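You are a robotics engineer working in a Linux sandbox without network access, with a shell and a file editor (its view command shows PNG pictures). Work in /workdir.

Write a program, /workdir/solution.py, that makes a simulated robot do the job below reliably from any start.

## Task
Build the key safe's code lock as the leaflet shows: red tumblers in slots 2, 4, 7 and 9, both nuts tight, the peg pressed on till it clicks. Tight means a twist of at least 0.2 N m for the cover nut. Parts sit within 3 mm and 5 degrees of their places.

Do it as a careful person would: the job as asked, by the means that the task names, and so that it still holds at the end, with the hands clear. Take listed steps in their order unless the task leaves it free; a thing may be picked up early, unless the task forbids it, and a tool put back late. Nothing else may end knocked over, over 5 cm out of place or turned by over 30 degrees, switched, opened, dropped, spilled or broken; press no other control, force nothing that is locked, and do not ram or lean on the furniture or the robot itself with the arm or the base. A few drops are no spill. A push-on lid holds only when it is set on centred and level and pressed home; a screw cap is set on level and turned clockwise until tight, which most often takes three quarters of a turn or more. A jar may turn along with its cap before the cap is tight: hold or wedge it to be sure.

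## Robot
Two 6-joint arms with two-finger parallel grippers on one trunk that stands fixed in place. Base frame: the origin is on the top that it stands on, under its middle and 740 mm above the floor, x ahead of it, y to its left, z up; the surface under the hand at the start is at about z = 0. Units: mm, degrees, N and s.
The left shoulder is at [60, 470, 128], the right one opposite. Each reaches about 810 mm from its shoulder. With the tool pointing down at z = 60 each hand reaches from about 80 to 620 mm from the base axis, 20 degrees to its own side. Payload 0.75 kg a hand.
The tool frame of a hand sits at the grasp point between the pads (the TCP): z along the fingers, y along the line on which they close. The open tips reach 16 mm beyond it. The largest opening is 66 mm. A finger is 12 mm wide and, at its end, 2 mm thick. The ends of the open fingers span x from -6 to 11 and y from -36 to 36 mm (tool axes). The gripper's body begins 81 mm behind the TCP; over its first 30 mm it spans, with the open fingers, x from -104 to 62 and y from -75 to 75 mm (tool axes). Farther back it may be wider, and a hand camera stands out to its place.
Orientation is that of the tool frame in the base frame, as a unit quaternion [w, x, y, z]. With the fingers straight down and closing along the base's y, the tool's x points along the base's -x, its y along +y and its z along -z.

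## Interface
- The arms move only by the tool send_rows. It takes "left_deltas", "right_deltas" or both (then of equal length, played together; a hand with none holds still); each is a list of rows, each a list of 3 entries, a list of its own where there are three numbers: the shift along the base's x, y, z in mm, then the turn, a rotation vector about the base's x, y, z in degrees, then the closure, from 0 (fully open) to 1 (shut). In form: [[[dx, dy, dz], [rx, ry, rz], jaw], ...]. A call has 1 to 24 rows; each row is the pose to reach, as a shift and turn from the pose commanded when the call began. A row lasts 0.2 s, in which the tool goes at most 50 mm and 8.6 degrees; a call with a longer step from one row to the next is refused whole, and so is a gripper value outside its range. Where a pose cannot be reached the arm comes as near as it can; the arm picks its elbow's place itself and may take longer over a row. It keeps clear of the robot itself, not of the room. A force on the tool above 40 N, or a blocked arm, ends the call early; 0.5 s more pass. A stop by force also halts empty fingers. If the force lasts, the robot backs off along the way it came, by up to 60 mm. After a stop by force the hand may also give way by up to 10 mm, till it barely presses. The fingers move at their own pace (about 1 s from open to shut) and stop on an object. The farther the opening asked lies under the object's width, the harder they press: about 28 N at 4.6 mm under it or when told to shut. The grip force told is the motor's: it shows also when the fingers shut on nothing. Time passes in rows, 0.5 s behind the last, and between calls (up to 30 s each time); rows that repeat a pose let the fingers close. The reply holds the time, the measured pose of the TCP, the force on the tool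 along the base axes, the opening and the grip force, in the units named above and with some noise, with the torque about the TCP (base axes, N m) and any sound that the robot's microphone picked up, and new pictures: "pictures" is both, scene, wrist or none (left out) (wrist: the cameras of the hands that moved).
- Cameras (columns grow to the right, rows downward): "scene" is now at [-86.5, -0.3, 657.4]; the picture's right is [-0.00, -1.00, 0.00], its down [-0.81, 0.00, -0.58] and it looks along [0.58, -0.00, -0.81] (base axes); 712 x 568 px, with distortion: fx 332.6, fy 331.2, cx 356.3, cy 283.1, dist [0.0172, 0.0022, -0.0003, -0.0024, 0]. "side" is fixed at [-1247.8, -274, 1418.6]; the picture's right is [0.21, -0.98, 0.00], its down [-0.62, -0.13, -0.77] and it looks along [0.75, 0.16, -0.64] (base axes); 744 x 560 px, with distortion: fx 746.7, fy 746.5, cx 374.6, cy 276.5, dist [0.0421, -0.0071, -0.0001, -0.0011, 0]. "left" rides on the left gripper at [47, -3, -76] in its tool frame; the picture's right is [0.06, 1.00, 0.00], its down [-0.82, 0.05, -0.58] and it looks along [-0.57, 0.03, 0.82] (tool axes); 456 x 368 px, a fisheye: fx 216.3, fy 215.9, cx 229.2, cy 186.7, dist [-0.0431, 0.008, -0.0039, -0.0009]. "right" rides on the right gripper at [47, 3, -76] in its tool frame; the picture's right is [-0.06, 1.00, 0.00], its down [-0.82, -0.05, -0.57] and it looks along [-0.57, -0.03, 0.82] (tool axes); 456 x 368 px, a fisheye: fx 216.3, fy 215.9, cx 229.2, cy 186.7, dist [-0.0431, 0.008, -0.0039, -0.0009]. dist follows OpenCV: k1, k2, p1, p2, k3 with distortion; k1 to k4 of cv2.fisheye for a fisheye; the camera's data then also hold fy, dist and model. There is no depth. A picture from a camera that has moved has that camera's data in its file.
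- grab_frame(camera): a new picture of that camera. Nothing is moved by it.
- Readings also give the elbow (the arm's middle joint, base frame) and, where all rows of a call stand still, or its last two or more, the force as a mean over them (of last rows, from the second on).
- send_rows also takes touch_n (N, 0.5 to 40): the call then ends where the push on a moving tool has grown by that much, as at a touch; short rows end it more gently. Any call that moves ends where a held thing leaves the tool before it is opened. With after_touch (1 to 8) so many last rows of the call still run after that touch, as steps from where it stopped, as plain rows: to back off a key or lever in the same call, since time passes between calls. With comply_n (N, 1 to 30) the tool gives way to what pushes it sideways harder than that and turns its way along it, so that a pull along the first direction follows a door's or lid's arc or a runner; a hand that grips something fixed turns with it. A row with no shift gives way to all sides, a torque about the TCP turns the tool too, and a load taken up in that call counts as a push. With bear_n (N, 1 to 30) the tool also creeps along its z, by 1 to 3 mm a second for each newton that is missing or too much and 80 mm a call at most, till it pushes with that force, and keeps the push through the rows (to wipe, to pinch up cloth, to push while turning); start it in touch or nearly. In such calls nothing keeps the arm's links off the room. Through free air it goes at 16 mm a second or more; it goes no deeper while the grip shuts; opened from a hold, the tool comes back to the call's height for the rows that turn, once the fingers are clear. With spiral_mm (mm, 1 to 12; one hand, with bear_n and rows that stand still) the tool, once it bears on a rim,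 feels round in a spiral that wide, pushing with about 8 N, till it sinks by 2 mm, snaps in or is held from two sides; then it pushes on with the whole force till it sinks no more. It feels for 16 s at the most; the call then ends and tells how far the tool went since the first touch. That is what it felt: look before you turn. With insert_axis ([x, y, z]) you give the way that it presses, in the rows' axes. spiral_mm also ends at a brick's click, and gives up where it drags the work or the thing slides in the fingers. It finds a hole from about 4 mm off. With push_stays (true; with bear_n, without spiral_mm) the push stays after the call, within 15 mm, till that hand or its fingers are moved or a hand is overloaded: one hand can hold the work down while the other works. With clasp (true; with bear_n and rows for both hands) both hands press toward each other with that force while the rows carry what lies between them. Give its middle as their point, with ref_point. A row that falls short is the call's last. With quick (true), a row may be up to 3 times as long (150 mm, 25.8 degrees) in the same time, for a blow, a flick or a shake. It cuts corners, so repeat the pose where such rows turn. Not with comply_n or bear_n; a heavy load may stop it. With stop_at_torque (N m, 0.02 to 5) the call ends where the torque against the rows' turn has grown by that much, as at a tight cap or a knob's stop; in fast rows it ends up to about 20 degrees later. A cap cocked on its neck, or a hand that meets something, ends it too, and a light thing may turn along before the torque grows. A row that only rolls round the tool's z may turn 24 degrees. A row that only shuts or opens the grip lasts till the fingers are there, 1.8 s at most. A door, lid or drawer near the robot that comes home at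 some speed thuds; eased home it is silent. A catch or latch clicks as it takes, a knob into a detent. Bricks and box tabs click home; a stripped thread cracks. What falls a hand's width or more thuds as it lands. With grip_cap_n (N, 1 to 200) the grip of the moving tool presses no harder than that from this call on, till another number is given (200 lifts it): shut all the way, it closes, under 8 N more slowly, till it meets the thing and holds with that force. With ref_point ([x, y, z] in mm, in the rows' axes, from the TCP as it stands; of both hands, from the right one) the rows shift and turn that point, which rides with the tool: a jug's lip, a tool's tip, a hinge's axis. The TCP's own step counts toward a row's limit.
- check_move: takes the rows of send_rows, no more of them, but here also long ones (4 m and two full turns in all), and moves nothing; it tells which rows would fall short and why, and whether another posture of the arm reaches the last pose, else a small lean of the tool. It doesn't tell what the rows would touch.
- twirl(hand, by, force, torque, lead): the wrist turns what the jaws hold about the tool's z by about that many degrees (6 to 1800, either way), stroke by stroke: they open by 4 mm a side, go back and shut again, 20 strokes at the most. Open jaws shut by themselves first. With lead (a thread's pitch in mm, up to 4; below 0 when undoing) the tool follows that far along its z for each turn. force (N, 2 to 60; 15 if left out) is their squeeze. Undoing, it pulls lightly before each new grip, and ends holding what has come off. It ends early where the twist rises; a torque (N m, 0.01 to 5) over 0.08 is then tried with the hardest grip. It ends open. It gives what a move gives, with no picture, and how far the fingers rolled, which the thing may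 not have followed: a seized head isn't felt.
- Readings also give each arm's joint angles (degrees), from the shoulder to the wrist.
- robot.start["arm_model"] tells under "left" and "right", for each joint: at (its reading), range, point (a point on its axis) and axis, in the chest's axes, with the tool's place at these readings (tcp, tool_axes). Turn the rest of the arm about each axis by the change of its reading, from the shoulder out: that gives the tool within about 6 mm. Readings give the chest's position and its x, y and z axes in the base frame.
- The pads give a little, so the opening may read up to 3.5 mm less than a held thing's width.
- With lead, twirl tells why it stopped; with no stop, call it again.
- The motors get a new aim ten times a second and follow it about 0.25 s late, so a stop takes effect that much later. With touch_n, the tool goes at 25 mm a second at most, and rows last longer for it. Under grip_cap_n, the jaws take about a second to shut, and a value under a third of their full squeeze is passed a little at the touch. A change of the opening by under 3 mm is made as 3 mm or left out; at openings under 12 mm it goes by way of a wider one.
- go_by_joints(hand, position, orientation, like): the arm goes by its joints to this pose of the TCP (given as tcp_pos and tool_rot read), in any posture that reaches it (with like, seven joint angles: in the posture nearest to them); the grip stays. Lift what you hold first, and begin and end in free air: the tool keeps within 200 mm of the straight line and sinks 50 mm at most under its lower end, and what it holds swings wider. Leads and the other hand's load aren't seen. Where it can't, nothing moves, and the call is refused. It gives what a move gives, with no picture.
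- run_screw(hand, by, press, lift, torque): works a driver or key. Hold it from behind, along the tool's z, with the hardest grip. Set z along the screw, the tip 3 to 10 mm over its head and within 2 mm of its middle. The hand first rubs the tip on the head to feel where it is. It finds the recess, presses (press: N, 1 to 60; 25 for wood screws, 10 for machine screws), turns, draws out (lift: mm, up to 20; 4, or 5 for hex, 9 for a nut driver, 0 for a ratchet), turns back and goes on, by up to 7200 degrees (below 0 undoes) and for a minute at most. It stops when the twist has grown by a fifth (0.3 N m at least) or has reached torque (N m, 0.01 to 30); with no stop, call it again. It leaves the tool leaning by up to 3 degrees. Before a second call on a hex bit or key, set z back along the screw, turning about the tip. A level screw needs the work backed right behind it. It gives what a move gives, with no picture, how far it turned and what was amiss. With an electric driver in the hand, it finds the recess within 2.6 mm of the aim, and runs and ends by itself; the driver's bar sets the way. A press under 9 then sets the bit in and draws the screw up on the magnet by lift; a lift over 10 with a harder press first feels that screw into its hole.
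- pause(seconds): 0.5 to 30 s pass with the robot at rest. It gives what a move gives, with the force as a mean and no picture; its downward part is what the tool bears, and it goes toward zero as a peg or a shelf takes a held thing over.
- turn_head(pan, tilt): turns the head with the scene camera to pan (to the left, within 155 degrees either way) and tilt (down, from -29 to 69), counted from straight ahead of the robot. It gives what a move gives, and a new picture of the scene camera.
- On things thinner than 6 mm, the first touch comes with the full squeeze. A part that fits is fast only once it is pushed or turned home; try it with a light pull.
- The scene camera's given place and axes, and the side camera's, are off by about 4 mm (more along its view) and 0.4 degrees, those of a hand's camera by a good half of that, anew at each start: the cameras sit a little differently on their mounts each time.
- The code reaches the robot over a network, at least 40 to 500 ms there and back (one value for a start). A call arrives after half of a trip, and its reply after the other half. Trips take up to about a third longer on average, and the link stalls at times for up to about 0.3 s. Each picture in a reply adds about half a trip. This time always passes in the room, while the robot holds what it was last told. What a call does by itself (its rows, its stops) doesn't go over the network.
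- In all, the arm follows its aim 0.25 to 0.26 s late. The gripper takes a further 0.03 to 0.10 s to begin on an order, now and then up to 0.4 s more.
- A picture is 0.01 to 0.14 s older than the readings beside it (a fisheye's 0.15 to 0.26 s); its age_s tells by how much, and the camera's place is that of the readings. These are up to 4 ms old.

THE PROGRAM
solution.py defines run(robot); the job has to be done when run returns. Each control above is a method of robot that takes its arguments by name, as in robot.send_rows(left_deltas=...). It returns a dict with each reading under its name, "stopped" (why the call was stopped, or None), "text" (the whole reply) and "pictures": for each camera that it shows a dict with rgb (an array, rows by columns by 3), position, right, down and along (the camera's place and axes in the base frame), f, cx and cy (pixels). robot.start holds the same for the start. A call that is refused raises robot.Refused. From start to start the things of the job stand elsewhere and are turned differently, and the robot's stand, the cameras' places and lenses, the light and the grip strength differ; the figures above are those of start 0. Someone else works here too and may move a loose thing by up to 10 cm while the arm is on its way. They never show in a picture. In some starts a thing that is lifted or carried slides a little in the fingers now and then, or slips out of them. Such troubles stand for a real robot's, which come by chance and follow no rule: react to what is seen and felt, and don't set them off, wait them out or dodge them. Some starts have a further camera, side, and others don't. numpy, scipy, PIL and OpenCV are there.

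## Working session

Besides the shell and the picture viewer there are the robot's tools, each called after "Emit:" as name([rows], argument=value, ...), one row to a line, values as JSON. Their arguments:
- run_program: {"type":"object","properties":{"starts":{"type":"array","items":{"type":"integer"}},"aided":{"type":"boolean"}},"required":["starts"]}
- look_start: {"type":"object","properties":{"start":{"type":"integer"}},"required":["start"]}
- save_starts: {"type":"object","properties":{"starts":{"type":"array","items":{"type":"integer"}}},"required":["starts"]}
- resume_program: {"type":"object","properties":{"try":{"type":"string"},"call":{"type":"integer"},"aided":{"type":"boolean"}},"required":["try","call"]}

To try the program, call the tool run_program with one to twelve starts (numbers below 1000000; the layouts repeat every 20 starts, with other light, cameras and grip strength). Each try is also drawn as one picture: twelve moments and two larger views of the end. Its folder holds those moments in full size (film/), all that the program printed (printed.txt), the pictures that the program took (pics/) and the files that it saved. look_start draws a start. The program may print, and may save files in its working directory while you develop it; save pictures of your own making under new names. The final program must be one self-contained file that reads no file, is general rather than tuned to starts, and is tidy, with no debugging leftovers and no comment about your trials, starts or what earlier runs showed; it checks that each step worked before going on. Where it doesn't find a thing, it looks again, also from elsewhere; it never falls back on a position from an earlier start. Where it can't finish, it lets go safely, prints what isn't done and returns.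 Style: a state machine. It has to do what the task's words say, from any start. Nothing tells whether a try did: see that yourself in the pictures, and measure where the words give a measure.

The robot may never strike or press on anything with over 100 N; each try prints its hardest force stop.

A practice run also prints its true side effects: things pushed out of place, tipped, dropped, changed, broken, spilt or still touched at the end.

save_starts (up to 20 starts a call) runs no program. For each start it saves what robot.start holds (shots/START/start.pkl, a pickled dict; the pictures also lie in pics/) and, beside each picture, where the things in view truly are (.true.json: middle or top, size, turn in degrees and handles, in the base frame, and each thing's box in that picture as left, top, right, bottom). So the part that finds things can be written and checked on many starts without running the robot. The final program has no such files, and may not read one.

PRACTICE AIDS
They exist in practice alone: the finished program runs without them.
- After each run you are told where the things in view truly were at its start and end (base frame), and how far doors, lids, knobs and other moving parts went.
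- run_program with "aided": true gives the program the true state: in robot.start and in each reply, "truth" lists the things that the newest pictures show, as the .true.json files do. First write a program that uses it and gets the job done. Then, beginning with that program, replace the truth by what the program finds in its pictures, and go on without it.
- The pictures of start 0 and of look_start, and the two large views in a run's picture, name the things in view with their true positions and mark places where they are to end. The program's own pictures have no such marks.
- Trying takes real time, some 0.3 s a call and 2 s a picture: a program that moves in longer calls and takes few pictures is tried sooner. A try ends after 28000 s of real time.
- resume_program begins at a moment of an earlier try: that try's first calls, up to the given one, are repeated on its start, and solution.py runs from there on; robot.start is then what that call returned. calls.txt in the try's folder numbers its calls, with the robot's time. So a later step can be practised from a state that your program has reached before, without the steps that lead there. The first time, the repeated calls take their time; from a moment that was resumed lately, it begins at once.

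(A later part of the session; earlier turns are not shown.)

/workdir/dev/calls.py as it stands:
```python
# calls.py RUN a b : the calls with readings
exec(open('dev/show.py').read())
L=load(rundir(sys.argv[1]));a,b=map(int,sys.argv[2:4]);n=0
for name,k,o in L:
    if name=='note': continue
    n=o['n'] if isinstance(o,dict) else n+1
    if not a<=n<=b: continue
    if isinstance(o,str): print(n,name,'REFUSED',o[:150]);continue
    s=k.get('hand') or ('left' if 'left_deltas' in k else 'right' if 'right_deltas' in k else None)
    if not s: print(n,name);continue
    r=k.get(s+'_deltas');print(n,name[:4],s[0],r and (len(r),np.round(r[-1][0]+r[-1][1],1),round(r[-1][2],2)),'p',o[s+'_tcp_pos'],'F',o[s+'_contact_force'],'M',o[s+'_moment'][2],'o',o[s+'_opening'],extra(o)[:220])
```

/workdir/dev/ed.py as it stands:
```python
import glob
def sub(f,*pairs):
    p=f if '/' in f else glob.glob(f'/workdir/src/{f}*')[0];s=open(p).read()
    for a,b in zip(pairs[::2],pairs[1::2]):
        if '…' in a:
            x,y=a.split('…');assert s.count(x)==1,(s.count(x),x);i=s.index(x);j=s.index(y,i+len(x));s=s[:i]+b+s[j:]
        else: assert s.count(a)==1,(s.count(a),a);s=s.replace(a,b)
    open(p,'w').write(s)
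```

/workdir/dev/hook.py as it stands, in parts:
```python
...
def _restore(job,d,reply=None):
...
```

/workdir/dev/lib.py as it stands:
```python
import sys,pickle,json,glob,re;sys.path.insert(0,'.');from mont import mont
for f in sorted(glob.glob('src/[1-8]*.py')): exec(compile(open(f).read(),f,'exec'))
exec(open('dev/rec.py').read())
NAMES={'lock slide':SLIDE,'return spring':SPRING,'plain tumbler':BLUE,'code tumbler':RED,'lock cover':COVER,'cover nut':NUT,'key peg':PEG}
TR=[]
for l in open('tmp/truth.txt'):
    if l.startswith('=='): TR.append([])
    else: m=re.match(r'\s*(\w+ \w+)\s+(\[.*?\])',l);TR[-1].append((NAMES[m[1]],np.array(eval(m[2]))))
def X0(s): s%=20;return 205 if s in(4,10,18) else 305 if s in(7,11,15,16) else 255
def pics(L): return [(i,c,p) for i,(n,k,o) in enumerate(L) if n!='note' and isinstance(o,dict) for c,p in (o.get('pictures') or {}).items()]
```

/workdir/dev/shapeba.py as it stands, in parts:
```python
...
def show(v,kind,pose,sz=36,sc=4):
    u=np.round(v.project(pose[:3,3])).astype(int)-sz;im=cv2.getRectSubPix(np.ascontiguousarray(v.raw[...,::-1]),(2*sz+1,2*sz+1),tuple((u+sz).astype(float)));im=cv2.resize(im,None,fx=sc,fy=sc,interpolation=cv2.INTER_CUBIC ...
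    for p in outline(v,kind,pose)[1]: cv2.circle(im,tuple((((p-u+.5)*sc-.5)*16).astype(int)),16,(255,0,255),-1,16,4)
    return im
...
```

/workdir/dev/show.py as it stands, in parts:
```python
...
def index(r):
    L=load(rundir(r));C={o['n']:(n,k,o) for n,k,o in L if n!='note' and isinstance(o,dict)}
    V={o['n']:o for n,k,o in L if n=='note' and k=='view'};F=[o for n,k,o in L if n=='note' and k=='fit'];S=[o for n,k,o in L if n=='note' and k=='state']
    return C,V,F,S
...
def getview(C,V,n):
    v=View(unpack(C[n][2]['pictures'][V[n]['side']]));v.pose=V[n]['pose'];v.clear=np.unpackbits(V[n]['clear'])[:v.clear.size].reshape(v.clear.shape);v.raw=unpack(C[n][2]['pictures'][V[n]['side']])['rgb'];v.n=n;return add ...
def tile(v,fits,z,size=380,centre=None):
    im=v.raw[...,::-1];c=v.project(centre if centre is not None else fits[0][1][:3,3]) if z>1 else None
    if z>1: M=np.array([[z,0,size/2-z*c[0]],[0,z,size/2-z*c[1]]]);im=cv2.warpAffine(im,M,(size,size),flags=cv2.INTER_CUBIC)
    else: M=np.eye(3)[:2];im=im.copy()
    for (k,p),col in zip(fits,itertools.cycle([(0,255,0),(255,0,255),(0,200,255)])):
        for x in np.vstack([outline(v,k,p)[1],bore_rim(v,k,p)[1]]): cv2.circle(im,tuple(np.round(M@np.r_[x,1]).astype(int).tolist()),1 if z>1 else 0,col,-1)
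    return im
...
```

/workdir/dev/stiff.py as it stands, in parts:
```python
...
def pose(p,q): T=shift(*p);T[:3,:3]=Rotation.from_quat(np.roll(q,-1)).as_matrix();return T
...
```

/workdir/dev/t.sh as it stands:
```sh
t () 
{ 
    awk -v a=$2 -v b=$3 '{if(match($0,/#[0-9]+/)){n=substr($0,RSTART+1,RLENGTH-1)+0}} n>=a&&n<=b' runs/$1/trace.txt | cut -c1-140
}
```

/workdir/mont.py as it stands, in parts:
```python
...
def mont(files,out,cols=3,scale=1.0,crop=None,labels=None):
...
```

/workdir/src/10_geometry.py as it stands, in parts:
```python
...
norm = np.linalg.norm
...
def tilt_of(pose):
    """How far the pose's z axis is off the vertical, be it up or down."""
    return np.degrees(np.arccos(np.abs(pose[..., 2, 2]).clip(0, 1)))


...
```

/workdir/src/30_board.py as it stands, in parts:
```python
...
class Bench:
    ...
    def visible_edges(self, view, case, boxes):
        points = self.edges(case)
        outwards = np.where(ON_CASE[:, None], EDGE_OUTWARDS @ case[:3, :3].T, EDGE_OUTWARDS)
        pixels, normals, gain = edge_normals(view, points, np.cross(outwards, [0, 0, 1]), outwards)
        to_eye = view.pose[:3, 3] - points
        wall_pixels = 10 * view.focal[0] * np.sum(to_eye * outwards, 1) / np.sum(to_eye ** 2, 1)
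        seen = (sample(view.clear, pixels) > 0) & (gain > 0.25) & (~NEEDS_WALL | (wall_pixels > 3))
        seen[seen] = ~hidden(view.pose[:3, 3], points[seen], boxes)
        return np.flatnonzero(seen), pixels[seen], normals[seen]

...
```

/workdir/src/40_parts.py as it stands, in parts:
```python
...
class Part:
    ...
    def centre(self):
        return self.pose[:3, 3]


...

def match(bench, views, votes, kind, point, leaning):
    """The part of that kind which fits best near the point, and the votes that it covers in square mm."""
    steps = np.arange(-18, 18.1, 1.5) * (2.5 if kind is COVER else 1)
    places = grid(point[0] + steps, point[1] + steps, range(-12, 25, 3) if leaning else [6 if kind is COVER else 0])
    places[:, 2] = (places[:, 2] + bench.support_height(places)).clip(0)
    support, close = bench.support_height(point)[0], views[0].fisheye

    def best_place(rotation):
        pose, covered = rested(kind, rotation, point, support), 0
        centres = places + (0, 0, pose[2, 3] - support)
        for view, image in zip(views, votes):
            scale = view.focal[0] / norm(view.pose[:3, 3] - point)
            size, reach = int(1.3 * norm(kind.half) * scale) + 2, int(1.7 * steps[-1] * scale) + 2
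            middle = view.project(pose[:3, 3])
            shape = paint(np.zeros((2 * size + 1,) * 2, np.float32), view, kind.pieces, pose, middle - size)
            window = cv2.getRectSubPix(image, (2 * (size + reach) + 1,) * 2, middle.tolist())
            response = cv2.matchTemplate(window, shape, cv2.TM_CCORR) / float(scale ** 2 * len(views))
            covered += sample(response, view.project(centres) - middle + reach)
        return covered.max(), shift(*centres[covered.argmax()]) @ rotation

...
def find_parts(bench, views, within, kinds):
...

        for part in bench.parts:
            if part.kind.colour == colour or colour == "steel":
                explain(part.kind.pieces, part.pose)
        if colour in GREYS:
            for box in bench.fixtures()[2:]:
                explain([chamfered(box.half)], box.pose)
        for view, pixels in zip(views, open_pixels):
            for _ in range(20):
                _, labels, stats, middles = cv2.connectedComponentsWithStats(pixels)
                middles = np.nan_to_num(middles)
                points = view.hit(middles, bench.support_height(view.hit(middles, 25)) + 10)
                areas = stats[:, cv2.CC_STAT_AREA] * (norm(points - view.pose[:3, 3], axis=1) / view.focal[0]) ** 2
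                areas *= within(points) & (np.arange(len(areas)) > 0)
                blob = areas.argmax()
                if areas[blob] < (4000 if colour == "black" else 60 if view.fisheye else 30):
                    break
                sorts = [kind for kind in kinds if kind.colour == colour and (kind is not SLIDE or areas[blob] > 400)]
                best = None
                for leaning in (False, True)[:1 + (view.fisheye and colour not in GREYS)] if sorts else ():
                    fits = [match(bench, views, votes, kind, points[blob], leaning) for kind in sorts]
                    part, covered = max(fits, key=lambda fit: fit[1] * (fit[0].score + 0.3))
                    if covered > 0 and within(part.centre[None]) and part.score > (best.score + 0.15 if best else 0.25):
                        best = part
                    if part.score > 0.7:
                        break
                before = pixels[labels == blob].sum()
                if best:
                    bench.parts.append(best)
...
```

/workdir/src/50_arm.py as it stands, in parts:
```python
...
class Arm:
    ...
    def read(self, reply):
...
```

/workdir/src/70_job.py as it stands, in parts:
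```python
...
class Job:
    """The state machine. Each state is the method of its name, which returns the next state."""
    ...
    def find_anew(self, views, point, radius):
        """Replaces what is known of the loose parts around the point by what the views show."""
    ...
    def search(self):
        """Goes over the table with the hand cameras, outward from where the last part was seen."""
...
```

```bash
cd /workdir; . dev/t.sh; t 038_start49 645 835 | grep -v "reg #" | cut -c1-120; python dev/show.py 038/49 659 663 664 665 666 667 raw c=3
```

```text
CHOOSE #645 t1149 [peg] 
INSPECT #645 t1149 [peg] peg [126.3 -276.8 25]
  found #647 peg [131.5 -279.3 21] t86 s0.96 
PLAN #647 t1156 [peg] 
PICK #647 t1156 [peg] right w18 o32 c3.0 tilt 54/40 seat pad[0 0 -6]
  follow_part #648 d[-0.1 0.1 -0.4 0.1 0.2 -0.4] s0.97 
  follow_part #649 d[0.6 -0.5 -0.4 0.4 0.7 -0.1] s0.82 
  follow_part #651 d[0.5 0.3 0.2 -0.2 -0.2 0.1] s0.97 
  load #653 h[-0.9 0.1 -0.3 0.2 -1.1 0.3] s0.91/0.90 o16.8 seat[132.4 -279.5 -35.5] 
SEAT #653 t1169 [peg] 
  load #655 h[-0.3 0.2 -0.2 0 1.9 0] s0.79/0.77 o16.8 seat[-0.8 1.1 31.6] 
  load #656 h[-0.9 0 -0.3 0 -0.4 0] s0.73/0.74 o16.8 seat[-1.3 0 12.4] 
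  load #657 h[-0.8 0.2 -0.2 0.1 -1.2 0] s0.85/0.96 o16.8 seat[-1.7 0.9 10.2] 
  lower + [-0.5 0.1 1.6] F[-1.7, -2.7, 4.2]
  lower + [-0.5 0.2 1.4] F[-2.2, -1.6, 4.8]
  load #661 h[-0.6 0 -0.3 0.3 -2.2 0.5] s0.78/0.86 o16.8 seat[-0.2 0.3 1.6] 
CHECK #663 t1185 [peg] 
  check #666 d[0.5 0 2.9 1.2 1.1 0.2] s0.72 
!! the peg does not sit right
INSPECT #666 t1198 [peg] peg [-0.3 -0.1 88]
SURVEY #668 t1205 [peg] 
CHOOSE #670 t1208 [peg] 
SEARCH #670 t1208 [peg] 
SURVEY #744 t1437 [peg] 
CHOOSE #746 t1440 [peg] 
INSPECT #746 t1440 [peg] peg [10.2 0.1 71]
SURVEY #748 t1449 [peg] 
CHOOSE #751 t1455 [peg] 
SEARCH #751 t1455 [peg] 
SURVEY #825 t1688 [peg] 
CHOOSE #827 t1690 [peg] 
INSPECT #827 t1690 [peg] peg [13.1 -0.4 71]
  found #829 peg [-0.3 0.2 90.4] t1 s0.72 
PLAN #829 t1697 [peg] 
PICK #829 t1697 [peg] left w18 o32 c0.0 tilt 1/0 seat pad[0 0 -6]
  follow_part #830 d[0 -0.3 0 0.1 -0.1 -0.3] s0.93 
  follow_part #831 d[0.1 -0.3 0.1 0.1 0.3 0.6] s0.94 
  load #833 h[0 0.3 -1.8 1 -0.7 -0.1] s0.92/0.93 o16.8 seat[0.6 0.9 29.7] 
SEAT #833 t1705 [peg] 
  load #834 h[0 0.3 -1.8 0.9 -0.4 0.1] s0.92/0.94 o16.8 seat[-0.6 0.6 24.6] 
  load #835 h[0 0.4 -1.8 0.8 -0.6 0] s0.86/0.87 o16.8 seat[-0.3 -0.4 14.7] Traceback (most recent call last):
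  File "/workdir/dev/show.py", line 24, in <module>
    if n not in V: ims.append(unpack(list(C[n][2]['pictures'].values())[0])['rgb'][...,::-1].copy());continue
                                     ~~~~~~~~~~~~~~~~~~~~~~~~~~~~~~~~~~^^^
IndexError: list index out of range
```

```bash
cd /workdir; grep -h -A1 '^CHECK.*\[peg' runs/03[4-8]*/trace.txt | grep check | awk '{print $5}' | tr '\n' ' '; echo; for k in slide spring tumbler cover 'left nut' 'right nut'; do echo -n "$k: "; grep -h -A2 "^CHECK.*\[$k" runs/03[4-8]*/trace.txt | grep ' check' | python -c "
import sys,re,numpy as np
v=np.array([[*map(float,re.search(r'd\[(.*?)\]',l)[1].split()),float(re.search(r' s([\d.]+)',l)[1])] for l in sys.stdin]);print(len(v),'xy',np.hypot(v[:,0],v[:,1]).max().round(1),'z',np.percentile(v[:,2],[0,50,95,100]).round(1),'tilt',np.percentile(np.hypot(v[:,3],v[:,4]),[50,95,100]).round(1),'s',np.percentile(v[:,6],[0,5,50]).round(2))"; done
cat > dev/t_find.py <<'E'
# t_find.py RUN n_state : replays the find_anew of an INSPECT state
exec(open('dev/show.py').read());exec(open('dev/hook.py').read().split('RESUME=None')[0])
def job_at(S,n,state=None):
    s=[s for s in S if s['n']==n and (state is None or s['state']==state)][-1];job=Job(None);_restore(job,s['snap']);return job
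if __name__=='__main__' and sys.argv[0].endswith('t_find.py'):
    C,V,F,S=index(sys.argv[1]);m0=match
    def match(b,views,votes,kind,point,leaning):
        p,c=m0(b,views,votes,kind,point,leaning);print('  match',kind.name,point.round(),leaning,'->',p.centre.round(1),round(tilt_of(p.pose)),round(p.score,2),round(c));return p,c
    ims=[]
    for n in map(int,sys.argv[2:]):
        job=job_at(S,n,'INSPECT');ns=[i for i in sorted(V) if i>n][:2];views=[getview(C,V,i) for i in ns];print(n,ns)
        f=job.find_anew(views,job.part.centre,55+.8*max(job.part.kind.half.max(),25));print([(p.kind.name,p.centre.round(1)) for p in f])
        ims+=[tile(v,[(p.kind,p.pose) for p in f],1) for v in views]
    mont(ims,'tmp/a.png',2)
E
python dev/t_find.py 038/49 666 746
```

```text
1.4 2.4 1.6 1.7 0.2 1.3 -1.3 1.3 0 1.8 0.2 0.5 2.1 2.9 1.3 1.6 0 -0.2 1.6 1.4 0.1 
slide: 21 xy 0.7 z [-2.4 -1.8 -1.4  4.6] tilt [1.3 2.6 7.9] s [0.6  0.71 0.86]
spring: 20 xy 0.8 z [-0.4  0.4  0.8  1.1] tilt [1.1 1.4 1.6] s [0.64 0.67 0.74]
tumbler: 192 xy 0.7 z [-1.1 -0.1  0.3  0.7] tilt [0.7 1.5 1.9] s [0.89 0.91 0.95]
cover: 19 xy 1.3 z [-2.4 -2.1 -1.6 -1.2] tilt [0.5 0.9 1.3] s [0.66 0.67 0.81]
left nut: 19 xy 0.4 z [-1.2 -0.9 -0.5 -0.4] tilt [0.9 1.4 1.7] s [0.63 0.68 0.74]
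right nut: 20 xy 0.5 z [-1.9 -0.9 -0.1  0.8] tilt [0.9 1.6 1.6] s [0.64 0.7  0.77]
666 [667, 668]
[]
746 [747, 748]
[]
```

View /workdir/tmp/a.png

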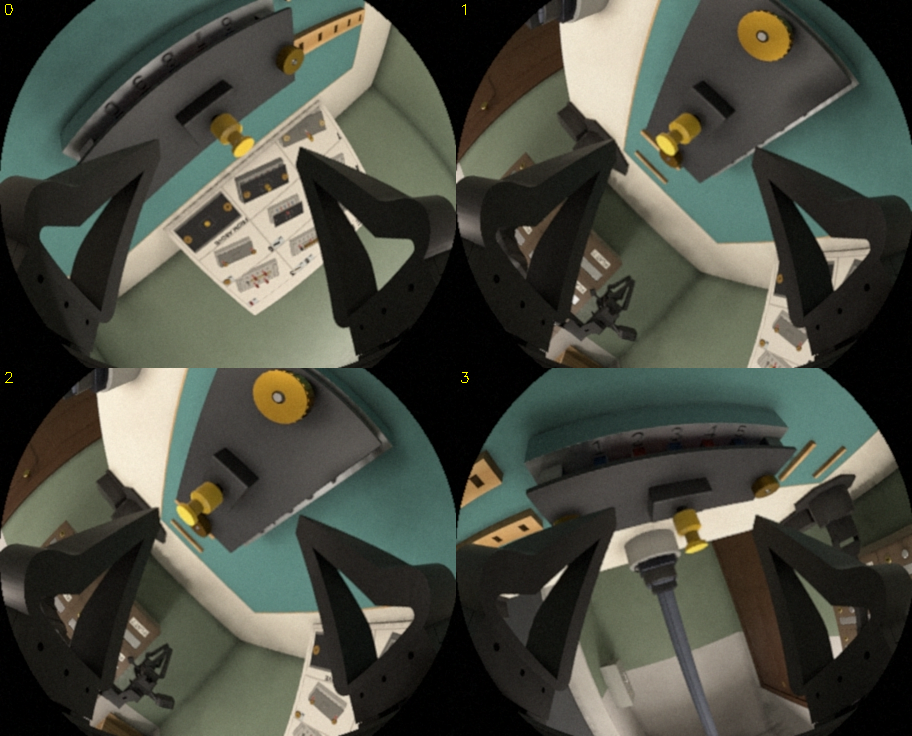

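```bash
cd /workdir; . dev/t.sh; t 038_start57 16 160 | grep -v "reg #" | grep -v "found.*tumbler" | cut -c1-110; python dev/show.py 038/57 23 24 25 26 c=2
```

```text
  load #16 h[-0.3 0 -2.2 0.1 0.2 0.1] s0.98/0.98 o11.6 seat[122.3 148.9 15.8] 
SEAT #16 t38 [slide] 
!! seat: stopped in row 10 (left hand): the held thing left the tool; the commanded pose is now the measured o
RECOVER #17 t42 [slide] 
SURVEY #21 t48 [slide] 
CHOOSE #22 t48 [slide] 
INSPECT #22 t48 [slide] slide [8.4 7.2 48.7]
  found #24 slide [11.3 7.3 45.5] t75 s0.70 
PLAN #24 t56 [slide] 
PICK #24 t56 [slide] left w24 o31 c4.8 tilt 15/0 stage pad[-20 2 0]
  follow_part #25 d[0.5 -0.2 0 0.6 0.1 0.3] s0.68 
  follow_part #26 d[-0.6 -0.8 -0.1 1.4 0.5 0.4] s0.53 
!! pick: the grip missed the slide
RECOVER #29 t71 [slide] 
SURVEY #31 t76 [slide] 
CHOOSE #32 t76 [slide] 
INSPECT #32 t76 [slide] nut [111.2 -150.4 25.2]
  found #34 nut [114.9 -150.8 18.1] t0 s0.91 
CHOOSE #34 t84 [slide] 
INSPECT #34 t84 [slide] peg [145.5 -233.2 20.9]
  found #36 peg [147.3 -232.2 20.7] t86 s0.93 
CHOOSE #36 t90 [slide] 
INSPECT #36 t90 [slide] nut [173.5 -312.7 25.2]
  found #38 nut [179 -318 18.4] t0 s0.92 
CHOOSE #38 t96 [slide] 
SEARCH #38 t96 [slide] 
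  found #40 nut [178.9 -318 18.4] t0 s0.91 
  found #40 peg [147 -232.1 20.7] t86 s0.93 
  found #42 nut [178.9 -317.7 18.3] t0 s0.83 
  found #44 peg [147.3 -232.2 20.5] t86 s0.95 
  found #44 nut [179.6 -317.2 18.6] t0 s0.59 
  found #50 nut [114.8 -151 18.3] t0 s0.91 
  found #59 spring [217.9 11.7 12.9] t0 s0.28 
  found #62 slide [15.6 6.8 43.1] t90 s0.83 
CHOOSE #62 t178 [slide] 
INSPECT #62 t178 [slide] slide [15.6 6.8 43.1]
  found #65 slide [15.7 6.8 42.5] t90 s0.56 
PLAN #65 t189 [slide] 
PICK #65 t189 [slide] right w24 o38 c5.8 tilt 20/70 stage pad[20 2 0]
  follow_part #67 d[-0.2 0.1 0.5 0.3 0 -0.2] s0.72 
  follow_part #68 d[0 -0.4 0.6 -0.1 -0.1 0.1] s0.79 
  follow_part #70 d[0 0 0.3 -0.1 -0.2 0] s0.77 
  load #72 h[0 -0.1 -0.5 0.1 -0.3 -0.3] s0.82/0.82 o23.5 seat[15.6 -6.2 33.6] 
SET_DOWN #72 t207 [slide] 
  load #73 h[-0.1 -0.1 -0.5 0.2 0 -0.3] s0.93/0.93 o23.5 seat[127.7 -72 52.7] 
  load #74 h[0.5 -0.1 -1.2 0.1 0.2 -0.3] s0.87/0.87 o23.5 seat[124.5 -70 30.8] 
  lower - [1.4 -0.8 0.3] F[-1.5, -6.4, 2.7]
INSPECT #78 t218 [slide] slide [126.5 -60.8 62.1]
  found #80 slide [130.4 -67.9 56.9] t90 s0.31 
  found #80 nut [114.7 -151.3 18.2] t0 s0.91 
  found #82 nut [115.4 -151 18.5] t0 s0.90 
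SURVEY #82 t240 [slide] 
CHOOSE #85 t253 [slide] 
INSPECT #85 t253 [slide] slide [163.2 -66.5 17.7]
  found #87 slide [118 6.4 17.7] t90 s0.27 
  found #87 slide [117.8 8.2 17.7] t90 s0.26 
  found #87 spring [215.1 0.6 13] t0 s0.32 
  found #89 slide [107.6 -8.6 17.4] t90 s0.80 
SURVEY #89 t278 [slide] 
CHOOSE #92 t285 [slide] 
INSPECT #92 t285 [slide] slide [107.6 -8.6 17.4]
  found #94 slide [108.7 -9.7 17.5] t89 s0.77 
PLAN #94 t292 [slide] 
PICK #94 t292 [slide] right w24 o38 c3.1 tilt 39/50 stage pad[0 2 0]
  follow_part #95 d[-1.2 1.7 0.4 -0.5 -0.6 -0.4] s0.88 
  follow_part #96 d[-0.2 -0.2 -0.4 -0.5 -0.5 -0.1] s0.56 
  follow_part #98 d[0.3 -0.1 -0.2 -0.2 0 0] s0.63 
  follow_part #100 d[0.6 -0.4 -0.1 -0.2 -0.1 -0.2] s0.53 
  follow_part #102 d[-0.3 -0.1 -0.2 0.2 0 -0.1] s0.64 
  load #104 h[0.5 0 -0.9 0.1 1.2 -0.1] s0.63/0.65 o23.5 seat[106.9 -20.3 6] 
SET_DOWN #104 t312 [slide] 
  load #105 h[0.2 0 -1 0.1 0.7 -0.2] s0.77/0.78 o23.5 seat[155.5 -74.1 49.2] 
  load #106 h[0.2 0 -1.2 0.1 0.5 -0.2] s0.84/0.84 o23.5 seat[153.3 -72.1 27.3] 
  lower + [0.3 -0.7 -0.2] F[1.6, 0.4, 6.7]
INSPECT #111 t324 [slide] slide [155.1 -60.7 61.6]
SURVEY #113 t329 [slide] 
CHOOSE #115 t338 [slide] 
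INSPECT #115 t338 [slide] slide [185.6 -62 23.7]
  found #117 slide [133.3 -21.2 17.7] t90 s0.40 
  found #117 spring [214 9.3 13.1] t0 s0.29 
  found #117 spring [213.6 8.1 13.1] t0 s0.28 
  found #120 slide [126.3 -8.7 17.7] t90 s0.83 
  found #120 spring [208.4 8 13] t0 s0.46 
SURVEY #120 t362 [slide] 
CHOOSE #123 t370 [slide] 
INSPECT #123 t370 [slide] slide [126.3 -8.7 17.7]
  found #125 slide [125.9 -8.3 17.7] t90 s0.88 
PLAN #125 t378 [slide] 
PICK #125 t378 [slide] right w24 o38 c3.7 tilt 40/50 stage pad[0 2 0]
  follow_part #127 d[0 -0.2 0.2 -0.4 -0.2 0] s0.72 
  follow_part #128 d[0 0 0.4 0 0 0] s0.81 
  load #130 h[0.5 -0.1 0.2 0 -0.5 0.2] s0.90/0.90 o23.5 seat[124.1 -20.8 5.9] 
SET_DOWN #130 t391 [slide] 
  load #131 h[0.2 0 0.1 -0.1 0.5 0] s0.95/0.96 o23.5 seat[156.4 -71.5 51.3] 
  load #132 h[0.5 0.1 -0.1 -0.2 0.6 0] s0.93/0.93 o23.5 seat[155.1 -70.9 30.7] 
  lower - [1.3 0.8 0.5] F[0.5, 0.1, 2.7]
INSPECT #136 t402 [slide] slide [156.4 -60.2 61.1]
  found #138 slide [157.3 -59.8 62] t90 s0.90 
PLAN #138 t408 [slide] 
PICK #138 t408 [slide] left w12 o26 c3.8 tilt 60/30 seat pad[20 0 -6]
  follow_part #140 d[0.3 1.8 -0.6 -0.2 0.3 0.6] s0.93 
  follow_part #141 d[-1.3 -2.6 -0.9 -0.3 0 1.2] s0.93 
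  load #143 h[-3.6 0.2 0.1 -0.2 -1.3 0.5] s0.94/0.94 o11.6 seat[155.3 -70.7 46.2] 
SEAT #143 t424 [slide] 
  load #145 h[-4.5 0.1 -1 -0.1 0.7 0.5] s0.77/0.76 o11.6 seat[1.4 3.1 31.7] 
  load #146 h[-4 0.2 -0.8 -0.1 0.5 0.5] s0.77/0.77 o11.6 seat[0.9 0 20.2] 
  load #147 h[-4.3 0.2 -0.4 -0.2 -0.1 0.5] s0.69/0.70 o11.6 seat[0.2 0.2 15] 
  lower + [-0.2 0.1 8.7] F[1.0, 3.4, 5.3]
  lower + [0.2 0.9 2.6] F[-1.3, 4.9, 11.9]
  load #153 h[-3.6 -0.3 -0.3 -0.2 0.1 0] s0.36/0.57 o11.6 seat[0.2 0.2 2.5] 
CHECK #155 t442 [slide] 
  check #157 d[-0.2 -0.1 4.6 -7.9 -0.1 -0.4] s0.91 
!! the slide does not sit right
INSPECT #157 t447 [slide] slide [0 10.9 36]
  found #159 slide [-0.1 10.6 40.7] t8 s0.87 
PLAN #159 t452 [slide] 
PICK #159 t452 [slide] right w12 o26 c0.3 tilt 8/0 seat pad[0 0 6]
```

View /workdir/tmp/a.png

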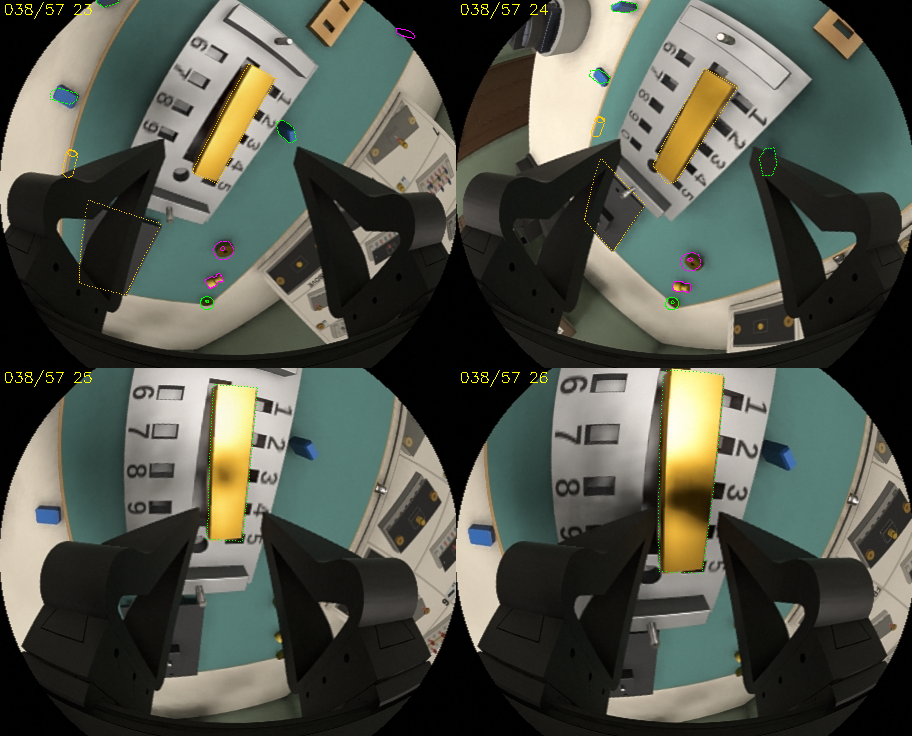

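```bash
cd /workdir; . dev/t.sh; python dev/calls.py 038/57 75 80 | cut -c1-200; python dev/calls.py 038/57 108 113 | cut -c1-200;  t 038_start58 28 232 | grep -E "^INSPECT|^SEARCH|spring|^!!" | grep -vE "^(SURVEY|CHOOSE|PLAN)" | cut -c1-100; t 038_start57 477 525 | grep -vE "reg #|follow|load" | cut -c1-110; python dev/show.py 038/57 79 80 81 106 112 113 raw c=3
```

```text
75 send r (1, array([6.4, -5, -3.1, -0.2, -0.2, -1]), 1.0) p [369.8, -51.6, 92.8] F [-0.5, -0.1, 1.3] M -0.08 o 23.5 
76 send r (1, array([-5.7, 4.6, -3.1, 0, 0, 0.9]), 1.0) p [370.3, -52.0, 90.5] F [-1.5, -6.4, 2.7] M 0.03 o 23.5 
77 send r (1, array([0, 0, 0, 0, 0, 0]), 0.52) p [370.4, -51.9, 90.6] F [-0.9, -1.4, 2.5] M -0.11 o 31.5 
78 send r (3, array([4.2, -2.2, 47.3, 1.3, -0.5, -0.6]), 0.52) p [370.8, -51.3, 122.8] F [-0.9, 0.7, -5.4] M 0.07 o 31.5 
79 send r (12, array([-6.4, 5.9, 14.9, 46.4, 37, -21]), 0.0) p [363.0, -44.4, 138.4] F [1.9, 3.0, -3.2] M 0.11 o 65.5 
80 send r (15, array([-5.6, -30.7, -6.7, -12.8, -2.2, 89.4]), 0.0) p [358.8, -74.3, 137.8] F [5.7, 10.7, 0.1] M -0.1 o 65.5 
108 send r (1, array([-0.7, -0.4, -3.9, -0.1, 0.2, 0]), 1.0) p [414.9, -71.7, 64.6] F [-1.4, -2.2, 3.8] M 0.05 o 23.5 
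109 send r (1, array([-7.1, 3.6, -5.3, -0.3, 0.4, 0.8]), 1.0) p [415.4, -71.8, 64.4] F [1.6, 0.4, 6.7] M -0.05 o 23.5 
110 send r (1, array([0, 0, 0, 0, 0, 0]), 0.52) p [415.2, -71.8, 64.5] F [-5.6, -4.2, -0.5] M -0.12 o 32.5 
111 send r (3, array([4.8, -2.2, 49.9, 0.9, -0.7, -1]), 0.52) p [413.0, -72.2, 93.0] F [-0.4, 0.5, -5.0] M -0.09 o 32.5 
112 send r (4, array([22.3, -37, 25.2, -4.4, -3.1, -0.1]), 0.0) p [437.3, -107.5, 118.0] F [0.0, 0.9, -5.5] M -0.04 o 66.0 
113 send r (12, array([-45.2, 33, 4.6, -22.7, -41.3, 22.8]), 0.0) p [395.0, -74.5, 142.5] F [0.4, 1.3, 2.6] M -0.05 o 66.0 
INSPECT #30 t69 [spring] spring [202.6 -45.9 7]
INSPECT #34 t83 [spring] spring [-27 206.7 19]
INSPECT #38 t96 [spring] spring [-98.2 240.7 19]
  found #40 spring [-115.7 169.3 13] t0 s0.30 
INSPECT #44 t120 [spring] spring [-29.8 340.7 19]
INSPECT #48 t133 [spring] spring [-107.6 161.8 19]
  found #50 spring [-103.8 201.8 25.1] t0 s0.27 
INSPECT #54 t154 [spring] spring [-7.6 221.6 19]
INSPECT #58 t167 [spring] spring [-118.1 -28.7 7]
INSPECT #62 t183 [spring] spring [-114.6 -195.4 19]
INSPECT #66 t196 [spring] spring [40.2 322.7 28.3]
INSPECT #70 t208 [spring] spring [178.7 -287.6 19]
INSPECT #74 t218 [spring] spring [55.6 238.1 28.3]
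INSPECT #78 t230 [spring] spring [186.8 -261.6 19]
SEARCH #82 t241 [spring] 
!! search: no free way for the arm
RECOVER #88 t262 [spring] 
INSPECT #91 t268 [spring] spring [-28.6 204.7 28.3]
  found #93 spring [-89.4 183 25] t0 s0.29 
  found #93 spring [-96.6 233.6 25] t0 s0.26 
  found #93 spring [-89.1 196.5 25] t0 s0.27 
INSPECT #97 t292 [spring] spring [204.3 -54.3 7]
INSPECT #101 t306 [spring] spring [-116.1 -28 7]
INSPECT #105 t321 [spring] spring [-98.3 240.8 19]
  found #107 spring [-115 167.8 13] t0 s0.30 
  found #107 spring [-98 233.2 25] t0 s0.25 
INSPECT #111 t345 [spring] spring [-29.6 340.8 19]
INSPECT #115 t358 [spring] spring [-107.5 161.9 19]
INSPECT #119 t371 [spring] spring [40.9 322.4 28.3]
INSPECT #123 t383 [spring] spring [-4.7 218.1 19]
INSPECT #127 t396 [spring] spring [55.8 239.9 28.3]
INSPECT #131 t407 [spring] spring [179 -256.2 19]
INSPECT #135 t424 [spring] spring [-34.1 310.4 28.3]
  found #137 spring [-88.7 310.5 25] t0 s0.28 
  found #137 spring [-88.2 310.7 25] t0 s0.28 
  found #137 spring [-88.2 310.9 25] t0 s0.27 
  found #139 spring [-100.4 302.4 25] t0 s0.27 
INSPECT #141 t448 [spring] spring [-34.2 272 28.3]
SEARCH #145 t462 [spring] 
  found #147 spring [-101.2 302.8 25] t0 s0.29 
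INSPECT #147 t470 [spring] spring [-101.2 302.8 25]
INSPECT #151 t482 [spring] spring [-114.7 -195.2 19]
INSPECT #155 t495 [spring] spring [-100.3 263.1 19]
  found #157 spring [-99.2 234.4 25.1] t0 s0.26 
  found #157 spring [-94.2 245.2 25] t0 s0.28 
SEARCH #161 t519 [spring] 
  found #163 spring [-105.9 245.7 25] t0 s0.32 
  found #163 spring [-105.7 298.9 25] t0 s0.32 
  found #163 spring [-100.6 245.6 25] t0 s0.25 
  found #163 spring [-99.8 297.3 25] t0 s0.25 
  found #163 spring [-107.4 200.4 25] t0 s0.28 
  found #163 spring [-105.6 173.4 25] t0 s0.38 
  found #163 spring [-105.6 261.3 24.9] t0 s0.28 
  found #163 spring [-105.8 245.5 25] t0 s0.34 
INSPECT #163 t531 [spring] spring [-107.4 200.4 25]
  found #165 spring [-114.3 269.7 25] t0 s0.30 
  found #165 spring [-107.1 235.4 25] t0 s0.28 
  found #165 spring [-113.1 186.5 25.1] t0 s0.27 
  found #165 spring [-106 251.6 24.9] t0 s0.30 
  found #165 spring [-113.3 236.5 25.1] t0 s0.27 
  found #165 spring [-107.6 270.2 25] t0 s0.34 
  found #167 spring [-114.8 163.2 13] t0 s0.32 
SEARCH #169 t555 [spring] 
  found #198 spring [215.9 57.5 13] t0 s0.29 
  found #198 spring [224.2 58.1 13] t0 s0.25 
  found #198 spring [211.7 57.5 13] t0 s0.26 
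INSPECT #198 t672 [spring] spring [211.7 57.5 13]
  found #200 spring [219.7 59.1 7] t90 s1.00 
PICK #200 t680 [spring] left w14 o28 c0.6 tilt 10/10 stage pad[0 0 0]
SET_DOWN #206 t695 [spring] 
INSPECT #211 t707 [spring] spring [156 59.5 22]
  found #213 spring [156 60.3 19] t90 s1.00 
PICK #213 t712 [spring] left w14 o28 c5.8 tilt 30/60 stage pad[0 0 -4]
SET_DOWN #219 t729 [spring] 
INSPECT #225 t742 [spring] spring [126.2 -61.1 24.7]
  found #228 spring [126.4 -61 24.9] t0 s0.85 
PICK #228 t754 [spring] right w14 o28 c0.0 tilt 0/0 seat pad[0 0 0]
SEAT #232 t766 [spring] 
CHOOSE #477 t1094 [tumbler 8] 
INSPECT #477 t1094 [tumbler 8] blue tumbler [-137.7 -40.5 3.6]
  found #479 blue tumbler [-137.9 -40.7 4.2] t90 s0.93 
PLAN #479 t1102 [tumbler 8] 
PICK #479 t1102 [tumbler 8] left w14 o28 c0.9 tilt 0/0 stage pad[0 2 0]
SET_DOWN #488 t1123 [tumbler 8] 
  lower + [0.2 -0.4 -0.2] F[0.7, -0.4, 7.9]
INSPECT #495 t1136 [tumbler 8] blue tumbler [125 60 12.8]
  found #497 blue tumbler [125.3 59.5 15.9] t90 s0.96 
PLAN #497 t1141 [tumbler 8] 
PICK #497 t1141 [tumbler 8] left w14 o28 c0.9 tilt 0/0 stage pad[0 2 0]
SET_DOWN #501 t1152 [tumbler 8] 
  lower - [0.4 1.3 1.2] F[3.1, -1.7, 7.7]
INSPECT #507 t1162 [tumbler 8] blue tumbler [153.9 60.2 13.7]
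  found #509 blue tumbler [156.3 61.7 16.4] t90 s0.87 
PLAN #509 t1166 [tumbler 8] 
PICK #509 t1166 [tumbler 8] left w14 o28 c6.4 tilt 30/60 stage pad[0 3.5 0]
SET_DOWN #514 t1180 [tumbler 8] 
  lower - [0.3 -0.3 0.2] F[0.7, 0.0, 3.3]
INSPECT #520 t1193 [tumbler 8] blue tumbler [124.9 -60.1 24.3]
  found #523 blue tumbler [125.1 -61.5 26] t0 s0.94 
PLAN #523 t1204 [tumbler 8] 
PICK #523 t1204 [tumbler 8] right w8 o22 c0.5 tilt 0/0 seat pad[0 0 7]
```

View /workdir/tmp/a.png

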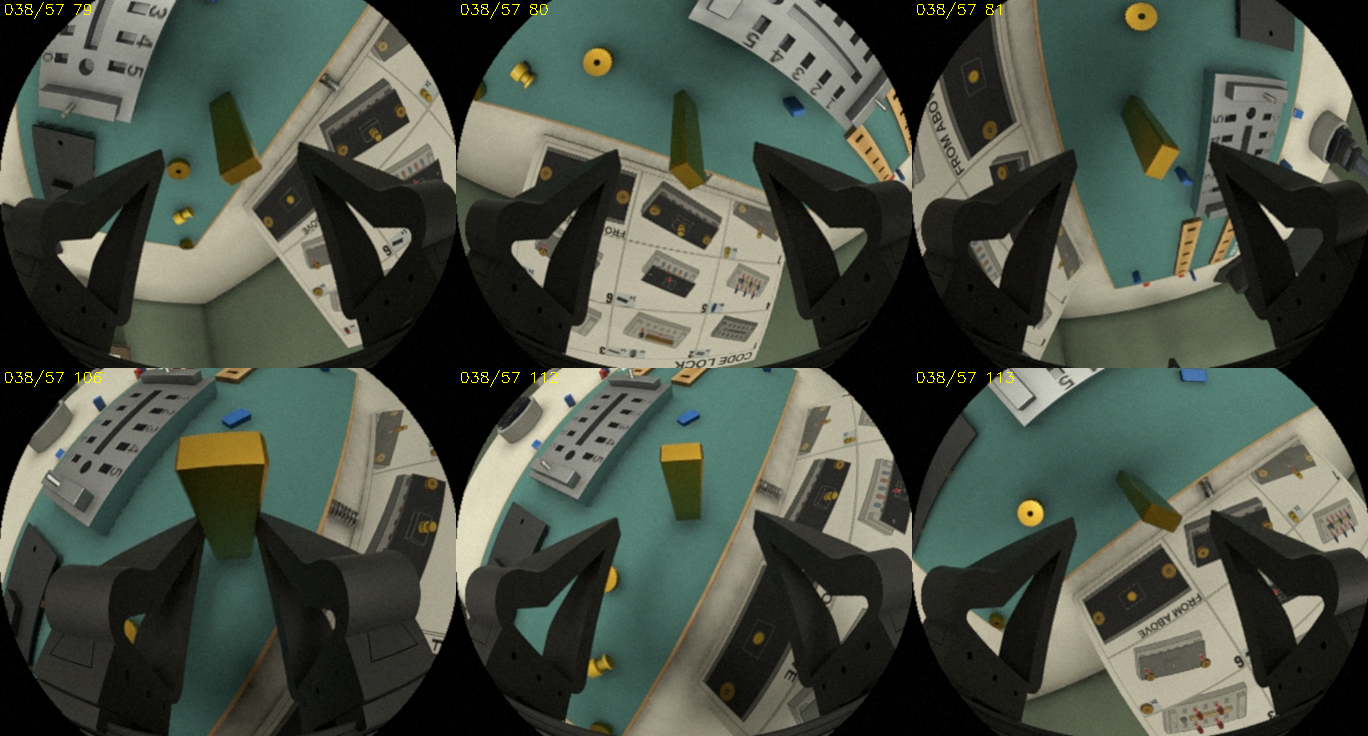

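```bash
cd /workdir; cat > dev/tq.sh <<'E'
for d in /workdir/runs/$1_*; do echo -n "== ${d##*start}"; awk '/^TIGHTEN/{on=1;printf "\nT:";k=0} /^SURVEY|^RECOVER/{on=0} on&&/roll/{sub(/M/,"",$5);k++; if(k<=4){f+=$5/4; if(k==4)printf " |f%.0f:",100*f} else printf " %.0f",100*$5} on&&/follow_nut/{k=0;f=0}' $d/trace.txt; echo; done
E
bash dev/tq.sh 038; bash dev/tq.sh 035 | awk 'length>60'
python - <<'E'
import sys;sys.path.insert(0,'dev')
from ed import sub
sub('40','''def match(bench, views, votes, kind, point, leaning):
    """The part of that kind which fits best near the point, and the votes that it covers in square mm."""''',
'''def match(bench, views, votes, kind, point, eye, leaning):
    """The part of that kind which best fits what the eye sees at the point, and the square mm of votes it covers."""''',
'''        centres = places + (0, 0, pose[2, 3] - support)
''','''        pose[:3, 3] = point + (eye - point) * (pose[2, 3] - point[2]) / (eye[2] - point[2])
        centres = places + pose[:3, 3] - (*point[:2], support)
''','''norm(view.pose[:3, 3] - point)
            size''','''norm(view.pose[:3, 3] - pose[:3, 3])
            size''',
'''                    fits = [match(bench, views, votes, kind, points[blob], leaning) for kind in sorts]''',
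'''                    fits = [match(bench, views, votes, kind, points[blob], eye, leaning) for kind in sorts]''',
'''            for _ in range(20):
''','''            eye = view.pose[:3, 3]
            for _ in range(20):
''','norm(points - view.pose[:3, 3], axis=1)','norm(points - eye, axis=1)')
sub('dev/t_find.py','point,leaning):','point,eye,leaning):','kind,point,leaning);','kind,point,eye,leaning);')
E
python dev/t_find.py 038/57 78 111 22 85 115 | grep -v "match [rbnps][elue][dutg]"; cat dev/t_close.py; ls dev data
```

```text
== 49
T: |f11: 18 11 25 32 38 40 |f12: 47 35 36 31 26 15 |f12: 16 19 40 38 36 23 |f11: 34 35 25 26 19 21
T: |f10: 33 42 41 33 33 30 |f12: 25 22 33 44 43 35 |f12: 30 26 23 17 11 31 |f12: 23 15 22 39 34 32
== 54
T: |f10: 40 46
T: |f13: 39 39 36 28 26 34 |f13: 34 45 47
== 55
T: |f10: 33 43 46
T: |f10: 38 40 41 23 30 36 |f10: 14 31 46 58
== 56
T: |f11: 42 43 44
T: |f9: 33 34 29 28 49 50
== 57
T: |f10: 41 28 24 20 30 50 |f11: 44 53
T: |f9: 23 24 34 41 43
== 58
T: |f9: 29 33 37 38 39 38 |f8: 33 37 26 24 30 38 |f11: 34 37 36 27 23 23 |f10: 30 32 19 18 21 32
T: |f8: 40 39 40 28 26 21 |f6: 25 21 31 45 36
== 59
T: |f12: 35 30 29 27 22 23 |f11: 21 39 43 47
T: |f12: 33 32 27 18 32 43 |f12: 45 49
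T: |f12: 29 34 42 32 30 29 |f10: 25 25 16 23 33 41 |f11: 39 34 28 21 14 9 |f10: 29 19 19 15 35 45
T: |f10: 33 29 19 18 6 26 |f10: 27 40 36 31 31 28 |f9: 18 12 10 28 40 42 |f10: 16 30 36 29 25 21
T: |f10: 25 21 10 27 38 40 |f10: 44 40 42 31 27 21 |f10: 15 13 31 48 43
78 [79, 80]
  match slide [154 -96 22] False -> [127.8 -61.9 61.8] 90 0.81 1204
  match slide [115 -149 22] False -> [95.8 -168.2 17.7] 90 0.17 -577
[('slide', array([127.8, -61.9, 61.8])), ('nut', array([114.7, -151.3, 18.2]))]
111 [112, 113]
  match slide [135 -29 22] False -> [155.1 -59.9 61.7] 90 0.77 888
  match spring [218 6 10] False -> [216 4.8 13] 0 0.23 256
[('slide', array([155.1, -59.9, 61.7]))]
22 [23, 24]
  match slide [11 9 47] False -> [11.5 6.9 42.4] 90 0.5 1821
  match slide [11 9 47] True -> [11.3 7.3 45.4] 75 0.7 1551
[('slide', array([11.3, 7.3, 45.4])), ('blue tumbler', array([72.5, 26.9, 26]))]
85 [86, 87]
  match slide [124 -11 22] False -> [118 6.6 17.7] 90 0.27 622
  match slide [124 -11 22] True -> [104.1 -3.5 42.6] 6 0.07 377
  match slide [100 -6 22] False -> [117.6 9.6 17.7] 90 0.26 83
  match slide [100 -6 22] True -> [87.9 2.4 39.6] 41 0.29 169
  match spring [219 5 10] False -> [214.9 1 13] 0 0.31 230
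  match spring [229 -5 10] False -> [214.1 14 13] 0 0.32 50
  match spring [227 -67 10] False -> [240.7 -78.8 13] 0 0.18 120
[('slide', array([118, 6.6, 17.7])), ('slide', array([117.6, 9.6, 17.7])), ('nut', array([133.1, -27.5, 25.2])), ('spring', array([214.9, 1, 13]))]
115 [116, 117]
  match slide [155 -16 22] False -> [133.3 -21.2 17.7] 90 0.4 412
  match slide [155 -16 22] True -> [134.4 -24.7 21.3] 88 0.36 427
  match slide [157 7 22] False -> [150.8 -50.3 61.7] 90 0.15 18
  match slide [157 7 22] True -> [169.7 19.5 44.8] 26 0.04 285
  match spring [220 5 10] False -> [214 9.3 13.1] 0 0.28 214
  match spring [228 0 10] False -> [214 9.2 13.1] 0 0.28 14
  match spring [229 -33 10] False -> [238.1 -35.6 12.9] 0 0.33 80
[('slide', array([133.3, -21.2, 17.7])), ('spring', array([214, 9.3, 13.1])), ('spring', array([214, 9.2, 13.1]))]
# t_close.py COLOUR [v]: find_parts on stored pairs
exec(open('dev/show.py').read())
import multiprocessing as mp;cv2.setNumThreads(1)
def pairs(): return [p for f in sorted(glob.glob('data/*.pkl')) for p in pickle.load(open(f,'rb'))]
def setup(p):
    j=Job(None);sn=p['snap'];j.base=sn['rest']['base'];j.bench.case=p['V'][p['ns'][1]]['case']
    j.bench.parts=[Part(**{**q,'kind':KN[q['kind']]}) for i,q in enumerate(sn['parts']) if i in sn['bench']['parts'] and (q['seated'] or q['kind']=='cover')]
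    if not any(q.kind is COVER for q in j.bench.parts): j.bench.parts.append(Part(COVER,shift(-30,-235,33)))
    return j,[getview(p['C'],p['V'],n) for n in p['ns']]
def one(p):
    j,vs=setup(p);ks=[k for k in KINDS if k.colour==col];j.missing_kinds=lambda:ks;out=[];rad=75
    if col=='steel': j.steps[0].done=True
    if col=='black':
        rad=130
        for s in j.steps[:12]: s.done=True
    f=j.find_anew(vs,p['point'],rad)
    for k,c,yaw,tilt in p['truth']:
        if KN[k].colour!=col or any(q.seated and norm(q.centre-c)<4 for q in j.bench.parts): continue
        m=[q for q in f if norm(q.centre-c)<14];d=norm((c-p['point'])[:2]);tag=f"{p['run']} {p['ns'][0]} {k} {c} tt{tilt}"
        if m:
            q=min(m,key=lambda q:norm(q.centre-c));f.remove(q);t=angle_between(q.pose[:3,2],[0,0,1]);te=min(abs(t-tilt),abs(180-t-tilt) if q.kind.reversible else 999);e=norm(q.centre-c)
            out.append(('near' if d<25 else 'far',e if q.kind.name==k else 99,te,q.score,q.exact,tag+f' -> {q.kind.name} e{(q.centre-c).round(1)} t{t:.0f} s{q.score:.2f}'))
        elif d<25: out.append(('miss',0,0,0,0,tag))
    return out+[('false',0,0,q.score,q.exact,f"{p['run']} {p['ns'][0]} {q.kind.name} {q.centre.round()} t{tilt_of(q.pose):.0f} s{q.score:.2f}") for q in f]
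if sys.argv[0].endswith('t_close.py'):
    col=sys.argv[1];P=[p for p in pairs() if col=='steel' and (not p['snap']['steps'][1][1] or 'all' in sys.argv) or col!='steel' and any(KN[t[0]].colour==col and norm((t[1]-p['point'])[:2])<25 for t in p['truth'])];t0=time.time()
    R=sum(mp.Pool(2).map(one,P),[]);N=[r for r in R if r[0]=='near'];bad=[r for r in N if r[1]>1.6 or r[2]>6 or not r[4]]
    print(len(P),'pairs',round(time.time()-t0),'s; near',len(N),'bad',len(bad),'err',np.percentile([r[1] for r in N],[50,90]),'score',np.percentile([r[3] for r in N],[10,50]),'miss',sum(r[0]=='miss' for r in R),'false',sum(r[0]=='false' for r in R),'false exact',sum(r[0]=='false' and r[4] for r in R))
    for r in (bad+[r for r in R if r[0]=='miss' or r[0]=='false' and r[4]])[:30]: print(' ',r[0],r[5])
data:
022_start0.pkl
023_start0.pkl
023_start1.pkl
023_start2.pkl
023_start3.pkl
024_start0.pkl
024_start2.pkl
024_start3.pkl
024_start5.pkl
025_start10.pkl
025_start11.pkl
025_start13.pkl
025_start14.pkl
025_start15.pkl
025_start17.pkl
025_start18.pkl
025_start4.pkl
025_start6.pkl
025_start7.pkl
025_start8.pkl
025_start9.pkl
026_start2.pkl
027_start30.pkl
027_start39.pkl
028_start30.pkl
028_start33.pkl
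028_start39.pkl
029_start23.pkl
029_start24.pkl
029_start37.pkl
load

dev:
an2.py
an3.py
ba.py
calls.py
cam0.py
e1.py
e2.py
e3.py
e4.py
e5.py
e6.py
e7.py
e8.py
e9.py
e_probe.py
ed.py
exp_ident.py
exp_views.py
fingerba.py
fr.py
fr2.py
fr3.py
fr4.py
fr5.py
fr6.py
fr7.py
fr8.py
hook.py
ikfit.py
kfit.py
kin0.py
lib.py
mkload.py
mkset.py
plot.py
quant.py
quant2.py
rec.py
shapeba.py
show.py
showpair.py
stiff.py
stop.txt
sum.sh
t.sh
t_close.py
t_find.py
t_flip.py
t_flip2.py
t_plan.py
t_probe.py
t_reach.py
t_scene.py
t_true.py
tq.sh
x1.py
```

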